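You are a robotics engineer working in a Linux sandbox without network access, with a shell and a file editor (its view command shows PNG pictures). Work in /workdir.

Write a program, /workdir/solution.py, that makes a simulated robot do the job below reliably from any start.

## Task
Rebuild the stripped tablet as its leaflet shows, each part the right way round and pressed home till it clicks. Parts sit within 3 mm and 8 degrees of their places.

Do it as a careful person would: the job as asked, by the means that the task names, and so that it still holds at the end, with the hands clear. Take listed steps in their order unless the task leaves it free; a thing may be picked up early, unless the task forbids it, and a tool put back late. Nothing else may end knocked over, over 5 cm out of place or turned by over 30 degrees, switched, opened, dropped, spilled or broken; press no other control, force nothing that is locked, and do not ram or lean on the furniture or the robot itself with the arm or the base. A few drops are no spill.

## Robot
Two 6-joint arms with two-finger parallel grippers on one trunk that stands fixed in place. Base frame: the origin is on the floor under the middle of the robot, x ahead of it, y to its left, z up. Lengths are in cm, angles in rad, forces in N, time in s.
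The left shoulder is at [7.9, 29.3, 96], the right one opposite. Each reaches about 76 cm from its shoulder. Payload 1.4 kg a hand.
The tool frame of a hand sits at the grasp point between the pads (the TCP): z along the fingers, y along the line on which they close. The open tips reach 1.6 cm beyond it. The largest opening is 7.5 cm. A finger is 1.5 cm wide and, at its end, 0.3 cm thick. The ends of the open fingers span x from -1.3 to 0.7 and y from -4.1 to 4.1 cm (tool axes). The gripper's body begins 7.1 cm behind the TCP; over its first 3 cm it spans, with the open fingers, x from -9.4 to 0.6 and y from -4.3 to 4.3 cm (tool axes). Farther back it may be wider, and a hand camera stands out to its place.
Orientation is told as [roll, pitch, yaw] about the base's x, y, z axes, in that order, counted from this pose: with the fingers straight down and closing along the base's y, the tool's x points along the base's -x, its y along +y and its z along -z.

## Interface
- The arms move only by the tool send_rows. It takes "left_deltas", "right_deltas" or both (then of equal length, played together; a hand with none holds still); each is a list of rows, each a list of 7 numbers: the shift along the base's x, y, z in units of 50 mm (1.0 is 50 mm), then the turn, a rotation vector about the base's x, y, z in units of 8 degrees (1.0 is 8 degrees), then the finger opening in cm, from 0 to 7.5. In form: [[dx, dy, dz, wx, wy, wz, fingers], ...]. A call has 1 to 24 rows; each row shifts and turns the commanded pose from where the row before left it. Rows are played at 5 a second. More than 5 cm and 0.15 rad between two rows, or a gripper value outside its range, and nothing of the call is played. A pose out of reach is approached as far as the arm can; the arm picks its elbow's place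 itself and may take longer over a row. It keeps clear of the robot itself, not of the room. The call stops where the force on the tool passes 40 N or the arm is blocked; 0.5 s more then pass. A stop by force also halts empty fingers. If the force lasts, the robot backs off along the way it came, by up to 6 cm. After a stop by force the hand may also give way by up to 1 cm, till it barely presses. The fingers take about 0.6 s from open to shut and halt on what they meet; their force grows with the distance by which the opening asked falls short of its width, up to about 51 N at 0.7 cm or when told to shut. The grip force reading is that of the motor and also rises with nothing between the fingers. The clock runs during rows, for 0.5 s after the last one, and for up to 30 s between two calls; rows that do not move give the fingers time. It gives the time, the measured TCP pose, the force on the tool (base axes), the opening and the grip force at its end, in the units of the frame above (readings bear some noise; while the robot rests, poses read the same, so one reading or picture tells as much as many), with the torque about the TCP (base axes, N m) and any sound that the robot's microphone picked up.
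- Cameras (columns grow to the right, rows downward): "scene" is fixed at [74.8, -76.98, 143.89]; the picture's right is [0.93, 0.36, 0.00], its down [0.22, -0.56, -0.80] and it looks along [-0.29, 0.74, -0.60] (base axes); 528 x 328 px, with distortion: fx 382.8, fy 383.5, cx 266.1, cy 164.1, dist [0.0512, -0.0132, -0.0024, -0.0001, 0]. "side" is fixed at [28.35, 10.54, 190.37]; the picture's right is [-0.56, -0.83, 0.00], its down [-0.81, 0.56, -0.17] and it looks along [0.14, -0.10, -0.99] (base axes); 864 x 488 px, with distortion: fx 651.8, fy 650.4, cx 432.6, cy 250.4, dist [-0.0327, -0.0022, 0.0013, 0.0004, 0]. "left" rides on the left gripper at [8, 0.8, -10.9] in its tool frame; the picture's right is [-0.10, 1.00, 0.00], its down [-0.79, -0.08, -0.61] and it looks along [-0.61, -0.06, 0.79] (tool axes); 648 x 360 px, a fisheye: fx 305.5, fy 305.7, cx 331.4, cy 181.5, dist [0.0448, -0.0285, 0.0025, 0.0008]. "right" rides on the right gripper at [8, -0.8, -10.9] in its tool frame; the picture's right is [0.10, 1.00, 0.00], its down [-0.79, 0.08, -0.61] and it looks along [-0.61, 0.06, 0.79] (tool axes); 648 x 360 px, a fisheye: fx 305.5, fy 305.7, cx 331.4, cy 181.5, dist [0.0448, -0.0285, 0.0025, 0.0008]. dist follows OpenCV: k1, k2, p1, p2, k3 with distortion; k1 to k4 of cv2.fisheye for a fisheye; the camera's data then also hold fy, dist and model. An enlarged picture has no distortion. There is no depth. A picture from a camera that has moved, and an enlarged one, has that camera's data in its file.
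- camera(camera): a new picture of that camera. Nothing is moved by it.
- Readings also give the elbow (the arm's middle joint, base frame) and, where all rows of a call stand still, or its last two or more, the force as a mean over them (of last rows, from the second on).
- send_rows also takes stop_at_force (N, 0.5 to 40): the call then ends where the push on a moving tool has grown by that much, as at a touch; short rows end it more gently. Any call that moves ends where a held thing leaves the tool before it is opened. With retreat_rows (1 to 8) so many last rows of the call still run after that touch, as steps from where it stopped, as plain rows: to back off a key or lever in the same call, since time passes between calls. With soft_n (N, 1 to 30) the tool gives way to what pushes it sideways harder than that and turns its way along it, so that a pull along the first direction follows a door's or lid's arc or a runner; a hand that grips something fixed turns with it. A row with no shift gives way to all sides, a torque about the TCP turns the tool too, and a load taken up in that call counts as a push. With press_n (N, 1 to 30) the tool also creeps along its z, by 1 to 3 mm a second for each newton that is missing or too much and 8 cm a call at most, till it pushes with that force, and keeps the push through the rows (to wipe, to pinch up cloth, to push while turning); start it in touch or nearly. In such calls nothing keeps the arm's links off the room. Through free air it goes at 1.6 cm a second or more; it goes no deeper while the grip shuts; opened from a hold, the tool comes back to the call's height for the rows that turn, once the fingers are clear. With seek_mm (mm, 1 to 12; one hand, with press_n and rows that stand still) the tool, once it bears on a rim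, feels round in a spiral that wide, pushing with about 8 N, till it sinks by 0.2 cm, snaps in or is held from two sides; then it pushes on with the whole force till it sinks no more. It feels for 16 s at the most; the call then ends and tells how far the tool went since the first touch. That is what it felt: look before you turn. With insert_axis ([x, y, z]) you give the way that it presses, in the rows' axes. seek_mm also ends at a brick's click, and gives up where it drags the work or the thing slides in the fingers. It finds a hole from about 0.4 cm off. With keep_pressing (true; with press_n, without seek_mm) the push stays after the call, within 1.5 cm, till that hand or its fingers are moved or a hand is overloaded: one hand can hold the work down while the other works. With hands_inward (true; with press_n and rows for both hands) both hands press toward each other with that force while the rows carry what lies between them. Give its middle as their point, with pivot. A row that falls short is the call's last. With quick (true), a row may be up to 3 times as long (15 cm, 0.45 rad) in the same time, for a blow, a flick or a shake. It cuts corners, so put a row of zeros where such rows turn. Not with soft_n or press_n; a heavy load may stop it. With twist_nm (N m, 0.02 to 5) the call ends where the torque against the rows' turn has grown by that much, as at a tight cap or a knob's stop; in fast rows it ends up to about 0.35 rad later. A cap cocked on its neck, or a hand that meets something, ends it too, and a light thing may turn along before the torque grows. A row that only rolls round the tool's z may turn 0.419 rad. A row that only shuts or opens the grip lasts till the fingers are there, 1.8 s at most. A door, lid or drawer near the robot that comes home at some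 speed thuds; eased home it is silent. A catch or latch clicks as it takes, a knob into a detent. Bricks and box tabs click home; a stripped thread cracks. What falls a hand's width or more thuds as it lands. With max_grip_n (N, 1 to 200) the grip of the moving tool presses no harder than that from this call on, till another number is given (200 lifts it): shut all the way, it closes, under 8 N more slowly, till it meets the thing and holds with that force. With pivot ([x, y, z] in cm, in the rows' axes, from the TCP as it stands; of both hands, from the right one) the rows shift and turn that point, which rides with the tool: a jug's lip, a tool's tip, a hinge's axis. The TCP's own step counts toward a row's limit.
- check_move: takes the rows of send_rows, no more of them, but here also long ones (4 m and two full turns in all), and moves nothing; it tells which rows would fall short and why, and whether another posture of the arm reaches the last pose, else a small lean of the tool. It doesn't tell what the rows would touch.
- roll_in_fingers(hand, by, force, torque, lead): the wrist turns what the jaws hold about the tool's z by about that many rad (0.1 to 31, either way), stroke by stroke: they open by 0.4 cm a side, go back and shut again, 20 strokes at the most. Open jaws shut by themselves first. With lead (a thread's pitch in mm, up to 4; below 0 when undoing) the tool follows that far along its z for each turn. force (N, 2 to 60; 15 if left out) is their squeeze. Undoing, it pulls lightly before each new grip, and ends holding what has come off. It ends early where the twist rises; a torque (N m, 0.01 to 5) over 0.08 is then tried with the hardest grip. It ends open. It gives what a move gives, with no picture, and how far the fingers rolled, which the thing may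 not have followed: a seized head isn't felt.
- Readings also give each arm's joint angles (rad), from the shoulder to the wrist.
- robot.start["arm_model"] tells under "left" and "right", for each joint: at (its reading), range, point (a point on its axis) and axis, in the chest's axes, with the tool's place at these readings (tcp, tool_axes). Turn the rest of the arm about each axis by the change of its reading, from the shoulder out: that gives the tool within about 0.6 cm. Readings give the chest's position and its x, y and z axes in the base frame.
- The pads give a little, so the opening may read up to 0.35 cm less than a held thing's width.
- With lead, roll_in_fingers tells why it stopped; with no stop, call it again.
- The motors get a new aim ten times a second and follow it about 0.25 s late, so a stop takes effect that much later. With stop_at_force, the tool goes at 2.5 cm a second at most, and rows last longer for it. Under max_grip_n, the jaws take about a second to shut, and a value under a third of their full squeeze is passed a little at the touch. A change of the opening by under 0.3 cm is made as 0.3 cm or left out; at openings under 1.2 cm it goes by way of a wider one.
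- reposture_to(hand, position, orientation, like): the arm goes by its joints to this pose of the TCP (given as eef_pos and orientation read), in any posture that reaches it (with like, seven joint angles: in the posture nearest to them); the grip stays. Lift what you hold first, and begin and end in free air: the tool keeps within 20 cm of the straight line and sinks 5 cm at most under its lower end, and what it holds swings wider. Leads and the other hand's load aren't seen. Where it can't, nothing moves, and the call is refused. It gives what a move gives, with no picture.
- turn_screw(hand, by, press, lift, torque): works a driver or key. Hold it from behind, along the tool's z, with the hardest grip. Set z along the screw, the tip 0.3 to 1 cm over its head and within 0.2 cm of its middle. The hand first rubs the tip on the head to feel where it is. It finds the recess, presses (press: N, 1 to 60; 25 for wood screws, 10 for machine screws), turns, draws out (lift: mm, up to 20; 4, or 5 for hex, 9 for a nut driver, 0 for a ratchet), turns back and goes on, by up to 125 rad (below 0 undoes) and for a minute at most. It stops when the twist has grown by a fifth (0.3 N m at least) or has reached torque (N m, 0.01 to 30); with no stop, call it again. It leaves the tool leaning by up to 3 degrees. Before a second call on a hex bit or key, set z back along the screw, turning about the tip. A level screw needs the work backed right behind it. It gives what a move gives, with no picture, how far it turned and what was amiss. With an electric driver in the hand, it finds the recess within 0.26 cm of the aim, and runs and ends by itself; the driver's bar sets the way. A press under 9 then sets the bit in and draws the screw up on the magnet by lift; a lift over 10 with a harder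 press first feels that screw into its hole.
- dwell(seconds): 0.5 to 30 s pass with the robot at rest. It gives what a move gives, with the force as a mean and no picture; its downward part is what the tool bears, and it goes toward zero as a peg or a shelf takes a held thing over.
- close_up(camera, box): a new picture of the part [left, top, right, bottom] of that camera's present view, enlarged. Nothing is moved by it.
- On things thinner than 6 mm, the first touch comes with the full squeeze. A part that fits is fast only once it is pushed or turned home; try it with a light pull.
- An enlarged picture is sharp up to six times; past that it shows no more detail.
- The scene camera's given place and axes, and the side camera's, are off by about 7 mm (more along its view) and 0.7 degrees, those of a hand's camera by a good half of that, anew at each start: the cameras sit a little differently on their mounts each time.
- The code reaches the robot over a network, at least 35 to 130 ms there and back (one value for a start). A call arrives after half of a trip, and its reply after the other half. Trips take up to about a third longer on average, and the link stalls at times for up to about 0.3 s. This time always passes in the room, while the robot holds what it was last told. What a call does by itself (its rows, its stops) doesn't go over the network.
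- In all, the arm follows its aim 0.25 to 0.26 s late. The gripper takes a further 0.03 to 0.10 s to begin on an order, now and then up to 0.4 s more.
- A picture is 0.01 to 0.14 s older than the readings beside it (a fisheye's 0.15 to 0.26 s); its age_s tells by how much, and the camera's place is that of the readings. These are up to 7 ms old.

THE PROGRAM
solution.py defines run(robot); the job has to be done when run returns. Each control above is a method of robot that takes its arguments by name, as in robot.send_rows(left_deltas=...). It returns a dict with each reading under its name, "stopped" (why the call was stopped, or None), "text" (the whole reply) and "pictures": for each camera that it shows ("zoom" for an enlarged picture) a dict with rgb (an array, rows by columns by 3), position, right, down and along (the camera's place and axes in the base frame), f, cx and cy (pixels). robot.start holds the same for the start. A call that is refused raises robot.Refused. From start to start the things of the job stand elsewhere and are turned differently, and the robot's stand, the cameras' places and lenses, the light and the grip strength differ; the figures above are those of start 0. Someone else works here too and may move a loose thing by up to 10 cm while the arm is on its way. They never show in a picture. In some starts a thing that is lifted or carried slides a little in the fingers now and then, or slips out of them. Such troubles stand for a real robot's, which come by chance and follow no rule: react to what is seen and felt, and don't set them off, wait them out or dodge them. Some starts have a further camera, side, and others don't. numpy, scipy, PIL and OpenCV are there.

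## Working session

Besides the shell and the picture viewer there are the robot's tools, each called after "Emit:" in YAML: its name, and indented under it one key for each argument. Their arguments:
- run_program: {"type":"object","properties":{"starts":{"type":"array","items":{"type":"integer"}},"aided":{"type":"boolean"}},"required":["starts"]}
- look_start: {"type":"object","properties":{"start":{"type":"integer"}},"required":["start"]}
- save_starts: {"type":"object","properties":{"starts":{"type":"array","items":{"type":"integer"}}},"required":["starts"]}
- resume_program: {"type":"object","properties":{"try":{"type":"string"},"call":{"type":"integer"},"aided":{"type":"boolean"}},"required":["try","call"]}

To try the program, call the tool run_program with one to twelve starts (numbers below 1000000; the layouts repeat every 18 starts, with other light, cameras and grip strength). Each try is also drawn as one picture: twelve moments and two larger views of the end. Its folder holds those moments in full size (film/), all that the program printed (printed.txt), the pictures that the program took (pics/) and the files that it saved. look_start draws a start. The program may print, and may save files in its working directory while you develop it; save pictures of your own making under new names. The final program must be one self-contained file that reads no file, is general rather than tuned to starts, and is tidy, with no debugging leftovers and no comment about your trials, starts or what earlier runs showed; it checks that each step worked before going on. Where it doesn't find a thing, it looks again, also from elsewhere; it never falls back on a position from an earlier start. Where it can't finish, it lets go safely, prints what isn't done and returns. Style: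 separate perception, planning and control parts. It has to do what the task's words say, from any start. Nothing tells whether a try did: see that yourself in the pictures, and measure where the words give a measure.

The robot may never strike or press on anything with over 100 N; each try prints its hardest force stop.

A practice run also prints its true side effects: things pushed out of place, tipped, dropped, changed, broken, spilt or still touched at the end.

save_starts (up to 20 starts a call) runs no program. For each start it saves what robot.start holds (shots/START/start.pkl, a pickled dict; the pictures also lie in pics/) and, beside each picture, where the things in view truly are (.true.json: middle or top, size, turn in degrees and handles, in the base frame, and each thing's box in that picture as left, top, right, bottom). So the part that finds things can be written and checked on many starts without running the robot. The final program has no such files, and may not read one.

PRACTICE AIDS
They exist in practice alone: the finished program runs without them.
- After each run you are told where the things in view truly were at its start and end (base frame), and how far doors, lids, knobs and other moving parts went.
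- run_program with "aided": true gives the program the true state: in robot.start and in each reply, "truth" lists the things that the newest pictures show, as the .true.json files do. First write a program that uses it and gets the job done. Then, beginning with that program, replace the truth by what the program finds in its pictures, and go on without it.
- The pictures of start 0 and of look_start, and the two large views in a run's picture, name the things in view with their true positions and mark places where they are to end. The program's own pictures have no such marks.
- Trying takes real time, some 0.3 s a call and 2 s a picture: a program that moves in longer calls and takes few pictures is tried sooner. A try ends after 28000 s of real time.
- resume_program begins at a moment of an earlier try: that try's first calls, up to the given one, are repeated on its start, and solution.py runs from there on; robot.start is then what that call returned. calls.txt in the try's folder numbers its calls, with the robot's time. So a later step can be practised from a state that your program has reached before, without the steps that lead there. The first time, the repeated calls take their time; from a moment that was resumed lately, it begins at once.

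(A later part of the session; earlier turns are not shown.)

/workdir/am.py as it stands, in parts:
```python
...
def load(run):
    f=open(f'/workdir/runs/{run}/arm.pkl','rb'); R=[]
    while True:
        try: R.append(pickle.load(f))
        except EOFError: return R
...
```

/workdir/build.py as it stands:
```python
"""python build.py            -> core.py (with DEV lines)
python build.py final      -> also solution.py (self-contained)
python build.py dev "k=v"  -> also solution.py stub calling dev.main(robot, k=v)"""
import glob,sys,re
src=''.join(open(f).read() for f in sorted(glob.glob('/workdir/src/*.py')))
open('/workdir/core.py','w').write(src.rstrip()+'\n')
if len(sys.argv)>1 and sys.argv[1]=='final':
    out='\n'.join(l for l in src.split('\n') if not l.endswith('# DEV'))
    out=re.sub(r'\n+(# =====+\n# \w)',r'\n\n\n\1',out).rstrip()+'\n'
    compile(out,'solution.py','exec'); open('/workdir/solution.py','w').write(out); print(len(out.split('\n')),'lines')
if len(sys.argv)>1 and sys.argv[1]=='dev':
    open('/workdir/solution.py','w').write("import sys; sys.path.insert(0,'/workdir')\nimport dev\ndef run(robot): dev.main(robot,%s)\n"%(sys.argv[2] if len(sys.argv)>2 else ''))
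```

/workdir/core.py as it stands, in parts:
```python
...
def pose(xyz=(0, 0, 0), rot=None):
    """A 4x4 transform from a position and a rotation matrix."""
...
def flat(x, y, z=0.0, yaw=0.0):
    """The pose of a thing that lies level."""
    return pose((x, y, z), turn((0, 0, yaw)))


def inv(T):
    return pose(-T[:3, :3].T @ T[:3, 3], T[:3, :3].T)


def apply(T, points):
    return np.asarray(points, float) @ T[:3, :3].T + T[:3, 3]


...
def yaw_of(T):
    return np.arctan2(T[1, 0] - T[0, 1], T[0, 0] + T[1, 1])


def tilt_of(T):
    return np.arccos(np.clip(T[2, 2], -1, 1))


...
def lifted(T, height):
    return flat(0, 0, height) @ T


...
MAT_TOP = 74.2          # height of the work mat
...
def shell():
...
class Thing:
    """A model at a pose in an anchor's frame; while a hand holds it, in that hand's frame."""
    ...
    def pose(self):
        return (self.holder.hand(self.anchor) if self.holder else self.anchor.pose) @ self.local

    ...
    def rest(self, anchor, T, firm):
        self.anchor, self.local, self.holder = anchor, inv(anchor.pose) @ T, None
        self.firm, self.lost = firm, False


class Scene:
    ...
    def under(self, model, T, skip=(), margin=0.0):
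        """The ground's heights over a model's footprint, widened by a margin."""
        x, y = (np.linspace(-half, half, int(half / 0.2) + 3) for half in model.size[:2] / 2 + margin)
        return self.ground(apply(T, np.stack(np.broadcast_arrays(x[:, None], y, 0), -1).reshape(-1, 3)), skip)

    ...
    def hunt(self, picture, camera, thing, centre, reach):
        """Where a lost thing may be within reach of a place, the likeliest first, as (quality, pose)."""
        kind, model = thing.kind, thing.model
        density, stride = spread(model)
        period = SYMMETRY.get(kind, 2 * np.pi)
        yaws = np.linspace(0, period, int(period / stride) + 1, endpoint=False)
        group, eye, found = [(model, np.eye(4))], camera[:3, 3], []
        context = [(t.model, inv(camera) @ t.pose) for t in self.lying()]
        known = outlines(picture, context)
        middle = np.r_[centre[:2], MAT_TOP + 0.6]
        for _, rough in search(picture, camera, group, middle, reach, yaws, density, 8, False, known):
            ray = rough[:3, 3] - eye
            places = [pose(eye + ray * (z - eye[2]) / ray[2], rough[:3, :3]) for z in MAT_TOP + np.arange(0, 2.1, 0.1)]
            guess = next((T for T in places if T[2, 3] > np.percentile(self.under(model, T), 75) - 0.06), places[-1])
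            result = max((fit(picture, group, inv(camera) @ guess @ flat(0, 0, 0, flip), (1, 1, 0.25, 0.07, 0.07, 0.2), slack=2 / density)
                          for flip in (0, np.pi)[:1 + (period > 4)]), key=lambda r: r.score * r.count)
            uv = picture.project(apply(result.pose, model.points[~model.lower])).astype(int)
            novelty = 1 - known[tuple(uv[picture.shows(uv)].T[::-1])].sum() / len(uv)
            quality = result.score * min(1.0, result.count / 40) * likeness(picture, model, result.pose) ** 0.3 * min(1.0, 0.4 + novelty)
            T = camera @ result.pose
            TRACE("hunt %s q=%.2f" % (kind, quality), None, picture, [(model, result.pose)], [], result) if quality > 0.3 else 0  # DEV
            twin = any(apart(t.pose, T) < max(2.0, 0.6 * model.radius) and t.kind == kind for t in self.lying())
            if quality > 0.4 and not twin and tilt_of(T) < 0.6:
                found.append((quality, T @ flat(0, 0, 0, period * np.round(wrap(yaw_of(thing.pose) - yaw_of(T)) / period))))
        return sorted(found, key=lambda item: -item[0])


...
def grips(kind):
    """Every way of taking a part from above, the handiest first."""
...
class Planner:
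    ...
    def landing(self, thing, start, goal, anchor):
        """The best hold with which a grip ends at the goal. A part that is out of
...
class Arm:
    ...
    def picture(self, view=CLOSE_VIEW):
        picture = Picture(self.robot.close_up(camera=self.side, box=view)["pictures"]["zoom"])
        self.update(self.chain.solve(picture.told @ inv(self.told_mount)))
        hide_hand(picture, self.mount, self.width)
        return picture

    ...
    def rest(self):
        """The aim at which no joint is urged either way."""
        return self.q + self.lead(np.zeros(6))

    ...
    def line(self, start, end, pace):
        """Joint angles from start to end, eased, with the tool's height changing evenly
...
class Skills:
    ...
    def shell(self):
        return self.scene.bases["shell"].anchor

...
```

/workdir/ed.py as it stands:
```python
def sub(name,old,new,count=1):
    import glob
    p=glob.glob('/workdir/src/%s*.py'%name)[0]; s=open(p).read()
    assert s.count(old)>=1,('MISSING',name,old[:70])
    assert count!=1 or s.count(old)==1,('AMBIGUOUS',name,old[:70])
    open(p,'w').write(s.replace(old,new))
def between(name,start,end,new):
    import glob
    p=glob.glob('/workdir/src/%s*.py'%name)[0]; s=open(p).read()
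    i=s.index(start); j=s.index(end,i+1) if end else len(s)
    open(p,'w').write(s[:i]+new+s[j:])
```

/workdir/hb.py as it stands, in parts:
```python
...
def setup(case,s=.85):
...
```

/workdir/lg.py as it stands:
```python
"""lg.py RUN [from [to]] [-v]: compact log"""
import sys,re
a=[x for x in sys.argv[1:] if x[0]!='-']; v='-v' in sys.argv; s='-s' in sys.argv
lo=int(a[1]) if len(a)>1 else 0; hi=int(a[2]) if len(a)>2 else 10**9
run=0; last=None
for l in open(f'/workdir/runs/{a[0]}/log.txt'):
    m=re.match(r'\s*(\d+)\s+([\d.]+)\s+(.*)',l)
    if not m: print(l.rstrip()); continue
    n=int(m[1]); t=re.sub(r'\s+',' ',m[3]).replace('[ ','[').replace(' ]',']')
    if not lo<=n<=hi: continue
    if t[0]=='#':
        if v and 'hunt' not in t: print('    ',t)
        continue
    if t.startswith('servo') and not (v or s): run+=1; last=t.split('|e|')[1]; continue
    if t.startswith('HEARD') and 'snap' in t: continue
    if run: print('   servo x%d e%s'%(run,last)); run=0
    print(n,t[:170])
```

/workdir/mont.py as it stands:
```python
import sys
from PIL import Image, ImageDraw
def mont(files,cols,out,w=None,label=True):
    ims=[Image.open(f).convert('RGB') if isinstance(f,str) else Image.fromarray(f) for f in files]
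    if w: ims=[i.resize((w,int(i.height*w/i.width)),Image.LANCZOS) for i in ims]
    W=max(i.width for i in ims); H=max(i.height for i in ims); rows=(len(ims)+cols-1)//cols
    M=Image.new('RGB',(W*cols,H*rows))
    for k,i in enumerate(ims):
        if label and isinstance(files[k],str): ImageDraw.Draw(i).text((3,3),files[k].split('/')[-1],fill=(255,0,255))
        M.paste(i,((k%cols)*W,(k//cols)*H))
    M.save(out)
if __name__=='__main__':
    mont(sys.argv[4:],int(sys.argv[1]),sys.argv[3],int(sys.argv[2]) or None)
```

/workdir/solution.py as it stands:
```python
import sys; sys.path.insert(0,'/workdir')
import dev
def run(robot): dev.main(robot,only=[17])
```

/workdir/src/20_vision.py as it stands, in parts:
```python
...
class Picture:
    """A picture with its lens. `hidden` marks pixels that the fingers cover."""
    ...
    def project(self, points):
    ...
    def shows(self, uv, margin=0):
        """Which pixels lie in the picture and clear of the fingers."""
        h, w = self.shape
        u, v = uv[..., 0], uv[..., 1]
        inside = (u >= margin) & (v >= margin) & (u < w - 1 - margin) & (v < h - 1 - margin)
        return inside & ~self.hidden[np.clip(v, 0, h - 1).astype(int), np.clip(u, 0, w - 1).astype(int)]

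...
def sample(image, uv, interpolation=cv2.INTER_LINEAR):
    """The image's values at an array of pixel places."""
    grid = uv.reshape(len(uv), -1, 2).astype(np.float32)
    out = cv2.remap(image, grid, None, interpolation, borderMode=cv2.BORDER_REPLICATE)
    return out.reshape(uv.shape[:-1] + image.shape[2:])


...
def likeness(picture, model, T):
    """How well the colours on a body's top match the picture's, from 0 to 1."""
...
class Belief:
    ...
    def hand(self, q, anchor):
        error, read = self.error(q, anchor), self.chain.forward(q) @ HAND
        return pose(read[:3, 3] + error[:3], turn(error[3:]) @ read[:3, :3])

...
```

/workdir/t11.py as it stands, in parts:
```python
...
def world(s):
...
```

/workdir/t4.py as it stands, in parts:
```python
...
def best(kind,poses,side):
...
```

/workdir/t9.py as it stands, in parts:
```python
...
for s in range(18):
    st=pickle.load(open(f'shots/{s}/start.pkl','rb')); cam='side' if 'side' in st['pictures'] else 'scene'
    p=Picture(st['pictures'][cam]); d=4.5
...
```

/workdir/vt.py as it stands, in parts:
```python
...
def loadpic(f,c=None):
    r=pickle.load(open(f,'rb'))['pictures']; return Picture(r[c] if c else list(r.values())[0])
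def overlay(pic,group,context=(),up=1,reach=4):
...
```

View /workdir/v/a.png

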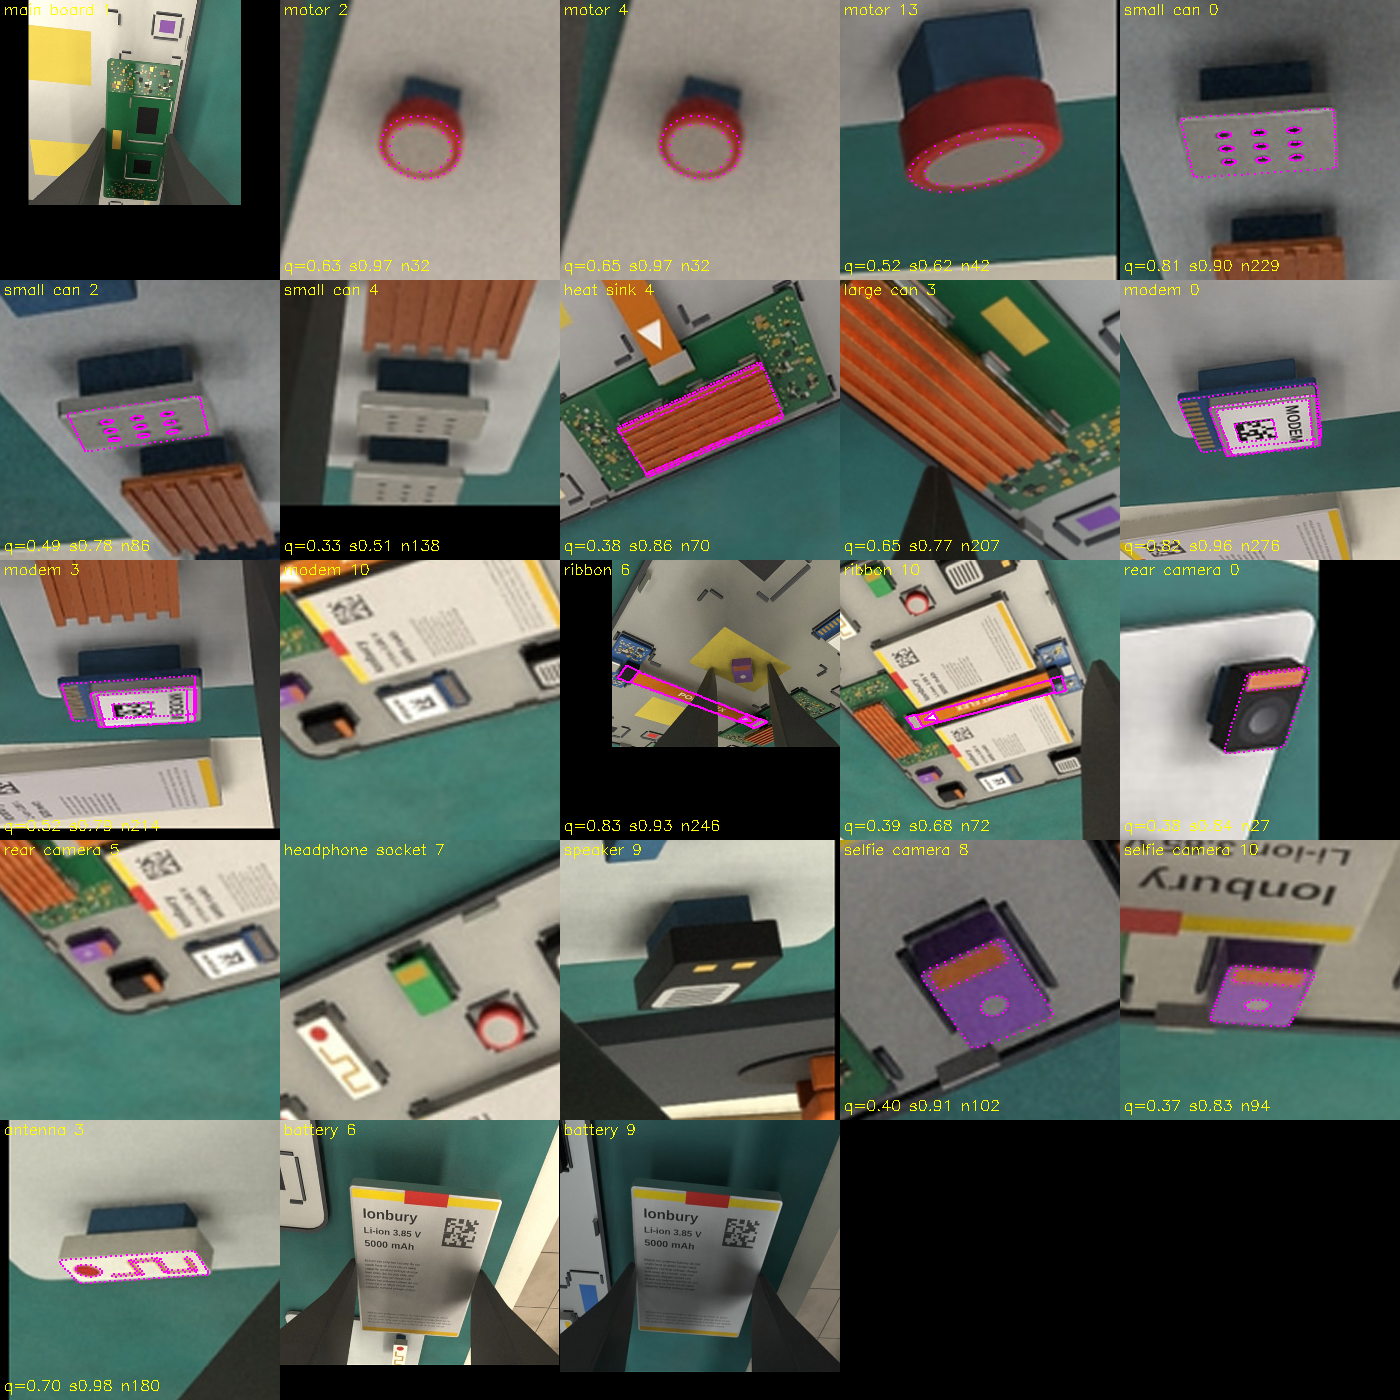

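```bash
cd /workdir && cat > e8.py <<'E'
from ed import *
sub('25','''for z in MAT_TOP + np.arange(0, 2.1, 0.1)]
            guess = next((T for T in places if T[2, 3] > np.percentile(self.under(model, T), 75) - 0.06), places[-1])''','''for z in MAT_TOP + np.linspace(2, 0, 21)]
            guess = next(T for T in places if T[2, 3] < np.percentile(self.under(model, T), 72) + 0.06)''')
sub('25','min(1.0, 0.4 + novelty)','min(1.0, 0.55 + novelty)')
E
python e8.py; python build.py; cat > hb4.py <<'E'
from hb import *
C=pickle.load(open('hb.pkl','rb')); rng=np.random.default_rng(1); allc=[c for v in C.values() for c in v]; ims=[]
for k in C:
    res=[]
    for i in rng.choice(len(allc),10,replace=False):
        S,p,cam,other,true=setup(allc[i]); other.lost=False
        thing=Thing(k,other.anchor); thing.lost=True
        f=S.hunt(p,cam,thing,true[:3,3],10); res.append('%2.0f'%(100*f[0][0] if f else 0))
        if f and f[0][0]>.5:
            M=thing.model; U=inv(cam)@f[0][1]; uv=p.project(apply(U,M.points[~M.lower])); m=uv.mean(0); r=max(np.abs(uv-m).max()*1.7,50); up=200/(2*r)
            im=cv2.warpAffine(p.rgb,np.array([[up,0,100-up*m[0]],[0,up,100-up*m[1]]]),(200,200),flags=cv2.INTER_CUBIC).clip(0,255).astype(np.uint8)
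            for u,v in ((uv-m)*up+100).round().astype(int): im[v:v+1,u:u+1]=(255,0,255)
            cv2.putText(im,'%s %.2f'%(k,f[0][0]),(3,14),0,.5,(255,255,0)); ims.append(im)
    print('%-16s'%k,*res,flush=True)
mont(ims,7,'v/a.png',None)
E
(timeout 570 python hb.py | cut -c1-150 > hb.out &) ; timeout 570 python hb4.py; sleep 45; cat hb.out
```

```text
main board        0  0  0  0  0 58  0  0  0  0
motor             0  0  0  0  0  0  0  0  0  0
socket board      0  0  0  0  0  0  0  0  0  0
small can        43  0  0  0  0  0  0  0 41  0
heat sink        51  0  0 46  0  0  0  0 42  0
large can         0  0  0 52 45  0  0  0 48 43
modem             0  0  0  0  0  0  0  0  0  0
ribbon            0  0  0  0  0  0  0  0  0  0
rear camera      42  0  0  0 44  0  0  0  0 49
headphone socket  0  0  0  0  0  0  0  0  0  0
speaker           0  0  0  0  0 60  0  0  0  0
selfie camera     0  0  0  0  0  0  0  0  0  0
antenna           0  0  0  0  0  0  0  0  0  0
battery           0  0  0  0  0  0 41  0  0  0
main board       79     0    85    85    83    83    1.5s
motor             0     0    68    86    68    76    90    66    71    76    80     0    86    89    0.2s
socket board     75    75    91    72    83    63    85    86    69    1.1s
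small can        83/54 87/63 70/41 89    52    92/51 86/60 0.5s
heat sink        87/44 56/47 95/61 98    54/53 90/46 75/56 79/65 99    95/62 70/56 86/71 0.5s
large can        87/46 90    54     0/67 0.5s
modem            82/41 73    71    74    76    72    66    77    80    43     0    76    0.9s
ribbon           82    90    84    84    91    89    83/84 86    84    85/84 49    85    85/70 1.2s
rear camera      44    94    94/42 76/55 92     0    87/58 97    88    97    96/63 89    99/40 1.6s
headphone socket 68/44 72    82    88    73    57    81     0    74    95    56    93    1.5s
speaker          97    87    89    96/46 96    97    96    97    98    68    1.1s
selfie camera    70/45 70/41  0    93    63    94    70    94/50 53    71/41 50    65    89    1.5s
antenna          93    92    94    82    82    86    93    83    58/43 81/55 92    96    0.9s
battery          88    75    75/50 79/52 85/50 83     0/76 85    83     0    69/42 91    91    84    1.2s
12 [('main board', 1), ('motor', 0), ('motor', 1), ('motor', 11), ('large can', 3), ('modem', 10), ('ribbon', 6), ('rear camera', 5), ('headphone sock
```

View /workdir/v/a.png

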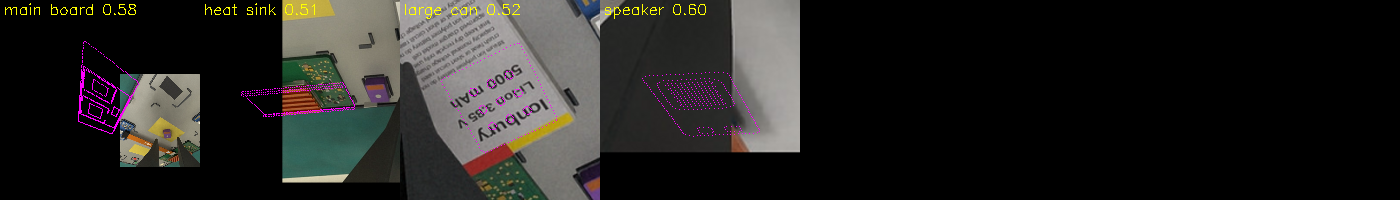

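```bash
cd /workdir && cat > e9.py <<'E'
from ed import *
sub('25','''            novelty = 1 - known[tuple(uv[picture.shows(uv)].T[::-1])].sum() / len(uv)
            quality = result.score * min(1.0, result.count / 40) * likeness(picture, model, result.pose) ** 0.3 * min(1.0, 0.55 + novelty)
''','''            shown = picture.shows(uv)
            novelty = 1 - known[tuple(uv[shown].T[::-1])].sum() / len(uv)
            quality = result.score * likeness(picture, model, result.pose) ** 0.3
            quality *= np.prod(np.minimum(1, (result.count / 40, 0.55 + novelty, 1.5 * shown.mean())))
''')
E
python e9.py; python build.py; cat t11.py | cut -c1-260; ls *.pkl
```

```text
from t4 import *
import sys,core
class R: start=st
def world(s):
    J=Job(R); S=J.scene; T=truth(s)
    S.add_base('shell',levelled(L[s]['shell'],74.55))
    for name,key in (('large tray','main board'),('small tray','rear camera')):
        P=[P for k,P in T if k==key][0]; k,x,y=[t for t in TRAYS[name] if t[0]==key][0]
        S.add_base(name,levelled(P@flat(-x,-y),74.65))
    S.add('cover',J.shell,inv(J.shell.pose)@levelled(L[s]['cover'],74.2),False)
    for k,P in T:
        if k=='battery': S.add(k,J.shell,inv(J.shell.pose)@P,False)
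    return J
if __name__=='__main__':
  for s in map(int,sys.argv[1:]):
    J=world(s); out=[]; t0=time.time()
    for seat in SEATS:
        c=[t for t in J.scene.things if t.kind==seat.kind and not t.fixed]
        if not c: continue
        t=c[0]; home=J.shell.pose@flat(*seat.at); txt=seat.kind[:2]+seat.kind.split()[-1][:2]+':'
        for leg in range(4):
            r=J.planner.route(t,lifted(home,PROUD))
            if r is None:
                txt+='DRAG>'; t.local=inv(t.anchor.pose)@pose((-8,0,0))@t.pose; continue
            a,b,an,final=r; txt+='%s%.0f%s(%.0f)'%(a.arm.side[0],np.degrees(tilt_of(a.grip.hand@pose(rot=DOWN))),'t%.0f'%np.degrees(tilt_of(b.pose)) if tilt_of(b.pose)>.01 else '',a.cost+b.cost)
            t.rest(an,levelled(b.pose),True)
            if final: break
            txt+='>'
        t.rest(J.shell,home,True); t.fixed=True
        p=J.planner.poke(t,apply(home,(0,0,t.model.height(np.zeros((1,3)))[0])),36,a.arm)
        out.append(txt+('p%.0f'%np.degrees(tilt_of(p.hand@pose(rot=DOWN))) if p else 'NOPOKE'))
    print(s,J.shell.pose[:2,3].round(0),' '.join(out),'%.0fs'%(time.time()-t0),flush=True)
hb.pkl
layouts.pkl
```

```bash
cd /workdir && cat > t23.py <<'E'
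from t11 import *
for s in map(int,sys.argv[1:]):
  for pull in (0,3.5):
    J=world(s); out=[]; J.shell.pose=pose((-pull,0,0))@J.shell.pose
    d=min(np.linalg.norm(apply(J.shell.pose,(0,6,0))[:2]-a.chain.points[0,:2]) for a in J.arms)
    if pull and d<50: continue
    J.scene.things=[t for t in J.scene.things if t.kind!='battery']
    for seat in SEATS:
        t=Thing(seat.kind,J.shell); home=J.shell.pose@flat(*seat.at); best=None
        for g in grips(seat.kind):
            if best and g.cost>best[0]: break
            for arm in J.arms:
                h=J.planner.landing(t,Hold(0,arm,g,None,None),lifted(home,PROUD),J.shell)
                if h and (not best or h.cost+g.cost<best[0]): best=(h.cost+g.cost,np.degrees(tilt_of(g.hand@pose(rot=DOWN))))
        t.rest(J.shell,home,True); J.scene.things.append(t)
        out.append('%2.0f/%2.0f'%best if best else '  -  ')
    print('%2d'%s,pull,J.shell.pose[:2,3].round(0),'%.0f'%np.degrees(yaw_of(J.shell.pose)),'d%.0f'%d,' '.join(out),flush=True)
E
(python t23.py 0 1 2 3 4 5 6 7 8 > a.out &); python t23.py 9 10 11 12 13 14 15 16 17 > b.out; sleep 5; cat a.out b.out
```

```text
 0 0 [53. 12.] -90 d56  4/10  0/10  1/20  2/28  2/20  0/10  0/10  0/20  0/20  0/20  1/20  4/28  2/28  0/10  0/10  1/10  1/10  0/10
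 0 3.5 [50. 12.] -90 d53  1/20  0/10  0/ 0  0/20  1/ 0  0/10  0/10  0/10  0/10  0/10  0/20  2/28  1/20  0/10  0/10  1/10  1/10  0/10
 1 0 [38.  8.] -90 d44  0/10  0/10  0/10  0/10  0/10  0/10  0/10  0/10  0/10  0/10  0/10  0/10  0/10  0/10  0/10  1/10  1/10  0/10
 2 0 [57.  0.] -90 d65 15/20  1/20   -     -     -    2/20  2/28  6/34  4/34  0/20  1/20  7/38  2/28  0/10  0/10  2/20  2/20  2/28
 2 3.5 [54.  0.] -90 d62  9/30  0/10  5/34  5/34  7/34  1/20  0/20  2/28  2/28  0/20  0/20  3/28  1/20  0/10  0/10  1/20  1/20  2/20
 3 0 [49. -2.] -90 d57  3/28  0/10  2/28  1/20  2/28  0/10  0/10  1/20  0/20  0/10  0/10  1/20  0/10  0/10  0/10  1/10  1/10  0/10
 3 3.5 [45. -2.] -90 d54  1/20  0/10  0/20  0/20  1/20  0/10  0/10  0/20  0/10  0/10  0/10  0/10  0/10  0/10  0/10  1/10  1/10  0/10
 4 0 [53.  8.] -90 d58  6/10  0/10  2/28  2/28  2/28  0/20  0/10  1/20  0/20  1/20  1/20  6/34  3/28  0/10  0/10  1/10  1/20  0/20
 4 3.5 [50.  8.] -90 d54  2/28  0/10  0/20  1/20  1/20  0/10  0/10  0/20  0/10  0/20  0/20  3/28  2/20  0/10  0/10  1/10  1/10  0/10
 5 0 [43. -1.] -90 d52  1/20  0/10  0/20  0/10  1/20  0/10  0/10  0/10  0/10  0/10  0/10  0/10  0/10  0/10  0/10  1/10  1/10  0/10
 6 0 [49.  3.] -90 d56  2/28  0/10  1/20  2/28  2/28  0/10  0/10  0/20  0/20  0/10  0/10  2/20  1/20  0/10  0/10  1/10  1/10  0/10
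 6 3.5 [45.  3.] -90 d53  1/20  0/10  0/20  0/20  1/20  0/10  0/10  0/10  0/10  0/10  0/10  1/20  0/10  0/10  0/10  1/10  1/10  0/10
 7 0 [43. 15.] -91 d46  0/10  0/10  0/10  0/10  0/10  0/10  0/10  0/10  0/10  0/10  0/10  0/10  0/10  0/10  0/10  1/10  1/10  0/10
 8 0 [43.  4.] -90 d50  0/10  0/10  0/10  0/20  0/10  0/10  0/10  0/10  0/10  0/10  0/10  0/10  0/10  0/10  0/10  1/10  1/10  0/10
 9 0 [39.  3.] -90 d47  0/10  0/10  0/10  0/10  0/10  0/10  0/10  0/10  0/10  0/10  0/10  0/10  0/10  0/10  0/10  1/10  1/10  0/10
10 0 [39.  8.] -90 d45  0/10  0/10  0/10  0/10  0/10  0/10  0/10  0/10  0/10  0/10  0/10  0/10  0/10  0/10  0/10  1/10  1/10  0/10
11 0 [57.  3.] -90 d63 13/10  1/20  6/38   -    8/38  1/20  0/20  4/34  2/28  2/28  2/28  8/38  4/28  0/10  0/20  1/20  2/28  2/28
11 3.5 [53.  3.] -90 d60  8/20  0/10  3/28  5/34  5/34  0/20  0/20  2/28  1/20  0/20  0/20  5/34  2/28  0/10  0/10  1/20  1/20  0/20
12 0 [48. 13.] -90 d51  0/10  0/10  0/10  0/20  1/20  0/10  0/10  0/10  0/10  0/10  0/10  1/20  1/20  0/10  0/10  1/10  1/10  0/10
13 0 [53.  4.] -90 d60  8/20  0/10  3/28  4/34  4/28  0/20  0/20  2/28  1/20  0/20  0/20  5/34  2/28  0/10  0/10  1/20  2/20  0/20
13 3.5 [50.  4.] -90 d56  3/10  0/10  2/20  2/28  2/28  0/10  0/10  0/20  0/20  0/10  0/10  2/28  1/20  0/10  0/10  1/10  1/20  0/10
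14 0 [36. 17.] -91 d39  0/10  0/10  0/10  0/10  0/10  0/10  0/10  0/10  0/10  0/10  0/10  0/10  0/10  0/10  0/10  1/10  1/10  0/10
15 0 [54. 18.] -90 d55  4/ 0  0/10  0/20  1/20  1/20  0/10  0/10  0/20  0/20  0/10  0/20  2/28  2/20  0/10  0/10  1/10  1/10  0/10
15 3.5 [50. 18.] -90 d52  0/10  0/10  0/ 0  0/20  0/ 0  0/10  0/10  0/10  0/10  0/10  0/10  1/20  1/20  0/10  0/10  1/10  1/10  0/10
16 0 [40. 14.] -90 d43  0/10  0/10  0/10  0/10  0/10  0/10  0/10  0/10  0/10  0/10  0/10  0/10  0/10  0/10  0/10  1/10  1/10  0/10
17 0 [52. -0.] -90 d60  7/30  0/10  4/34  3/28  5/34  0/20  0/20  2/28  2/28  0/10  0/10  2/28  1/20  0/10  0/10  1/20  1/20  1/20
17 3.5 [49. -0.] -90 d57  3/28  0/10  2/28  2/28  2/28  0/10  0/10  0/20  0/20  0/10  0/10  1/20  0/10  0/10  0/10  1/10  1/10  0/20
```

```bash
cd /workdir && ls shots; cat > t24.py <<'E'
from t4 import *
import sys,pickle
from vt import mont
ims=[]
for s in map(int,sys.argv[1:]):
    S=pickle.load(open(f'shots/{s}/start.pkl','rb')); name='side' if 'side' in S['pictures'] else 'scene'; p=Picture(S['pictures'][name])
    xs=np.arange(95,10,-.22); ys=np.arange(62,-52,-.22)
    g=np.stack(np.broadcast_arrays(xs[:,None],ys,74.2),-1); im=sample(p.rgb,p.project(apply(inv(p.told),g))).astype(np.uint8).copy()
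    for x in range(20,95,10): cv2.line(im,(0,int((95-x)/.22)),(12,int((95-x)/.22)),(255,0,255)); cv2.putText(im,str(x),(14,int((95-x)/.22)+4),0,.4,(255,0,255))
    cv2.putText(im,'%d %s'%(s,name),(200,14),0,.5,(255,0,0)); ims.append(im)
mont(ims,3,'v/a.png',None)
E
python t24.py 2 11 13 17 4 0 3 15 6
```

```text
0
1
10
100
1004
1005
101
102
103
11
12
13
14
15
16
17
18
19
2
20
21
22
23
3
36
37
38
39
4
5
500001
5006
6
7
77777
8
9
900002
```

View /workdir/v/a.png

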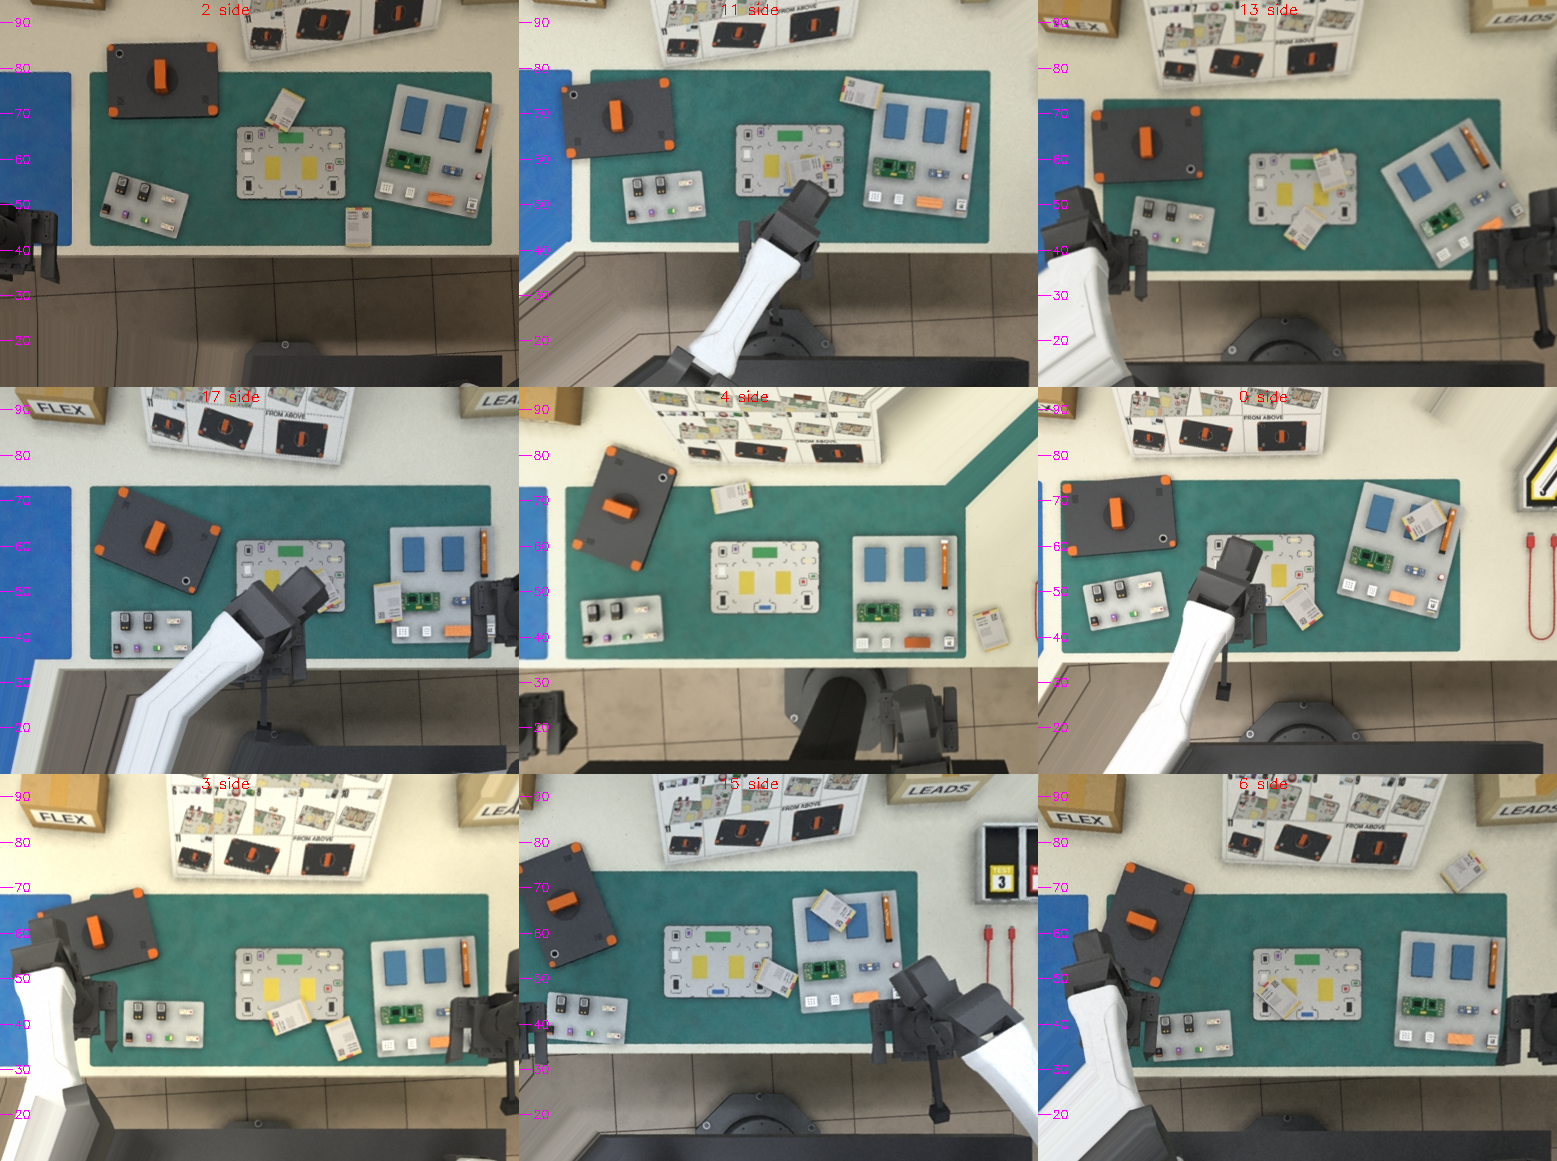

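```bash
cd /workdir && grep -h "HEARD" runs/0[12]*/log.txt | sed 's/.*HEARD//' | sort | uniq -c | sort -rn | head; grep -n "pop" runs/0*/log.txt | cut -c1-120; r=$(grep -l "pop" runs/0*/log.txt | tail -1 | cut -d/ -f2); n=$(grep "pop" runs/$r/log.txt | head -1 | awk '{print $1}'); python lg.py $r $((n-45)) $((n+25)) | cut -c1-170
```

```text
     89  heard: snap
      1  heard: pop
runs/019_start1/log.txt:828: 668  821.7    HEARD heard: pop
624 landed [0.168 0.069 0.119 0.001 -0.008 -0.002] gap 0.11
628 lies [0.279 0.073 0. 0. 0. 0.005]
628 route left cost 0.1 + 0.1 pitch 10 at [-0. -0.4 -0.03] w 1.8 open 3.4 3.7800000000000002 final tilt 0.00
   servo x2 e 0.4
638 closed w 1.96 tips at [-0.405 -0.356 -0.102]
   servo x6 e 1.3
655 landed [0.208 0.149 0.155 0.028 -0.009 0.002] gap 0.12
   servo x4 e 1.1
666 landed [0.09 0.024 0.001 0.018 -0.002 -0.018] gap -0.02
668 HEARD heard: pop
670 lies [0.014 0.054 0. 0. 0. -0.101]
670 route left cost 0.1 + 0.1 pitch 10 at [-0. -0.4 -0.03] w 1.8 open 3.4 3.7800000000000002 final tilt 0.00
   servo x2 e 0.7
680 closed w 1.70 tips at [-0.006 -0.404 -0.029]
   servo x3 e 1.3
691 landed [0.215 0.102 0.051 0.031 -0.006 -0.015] gap 0.01
```

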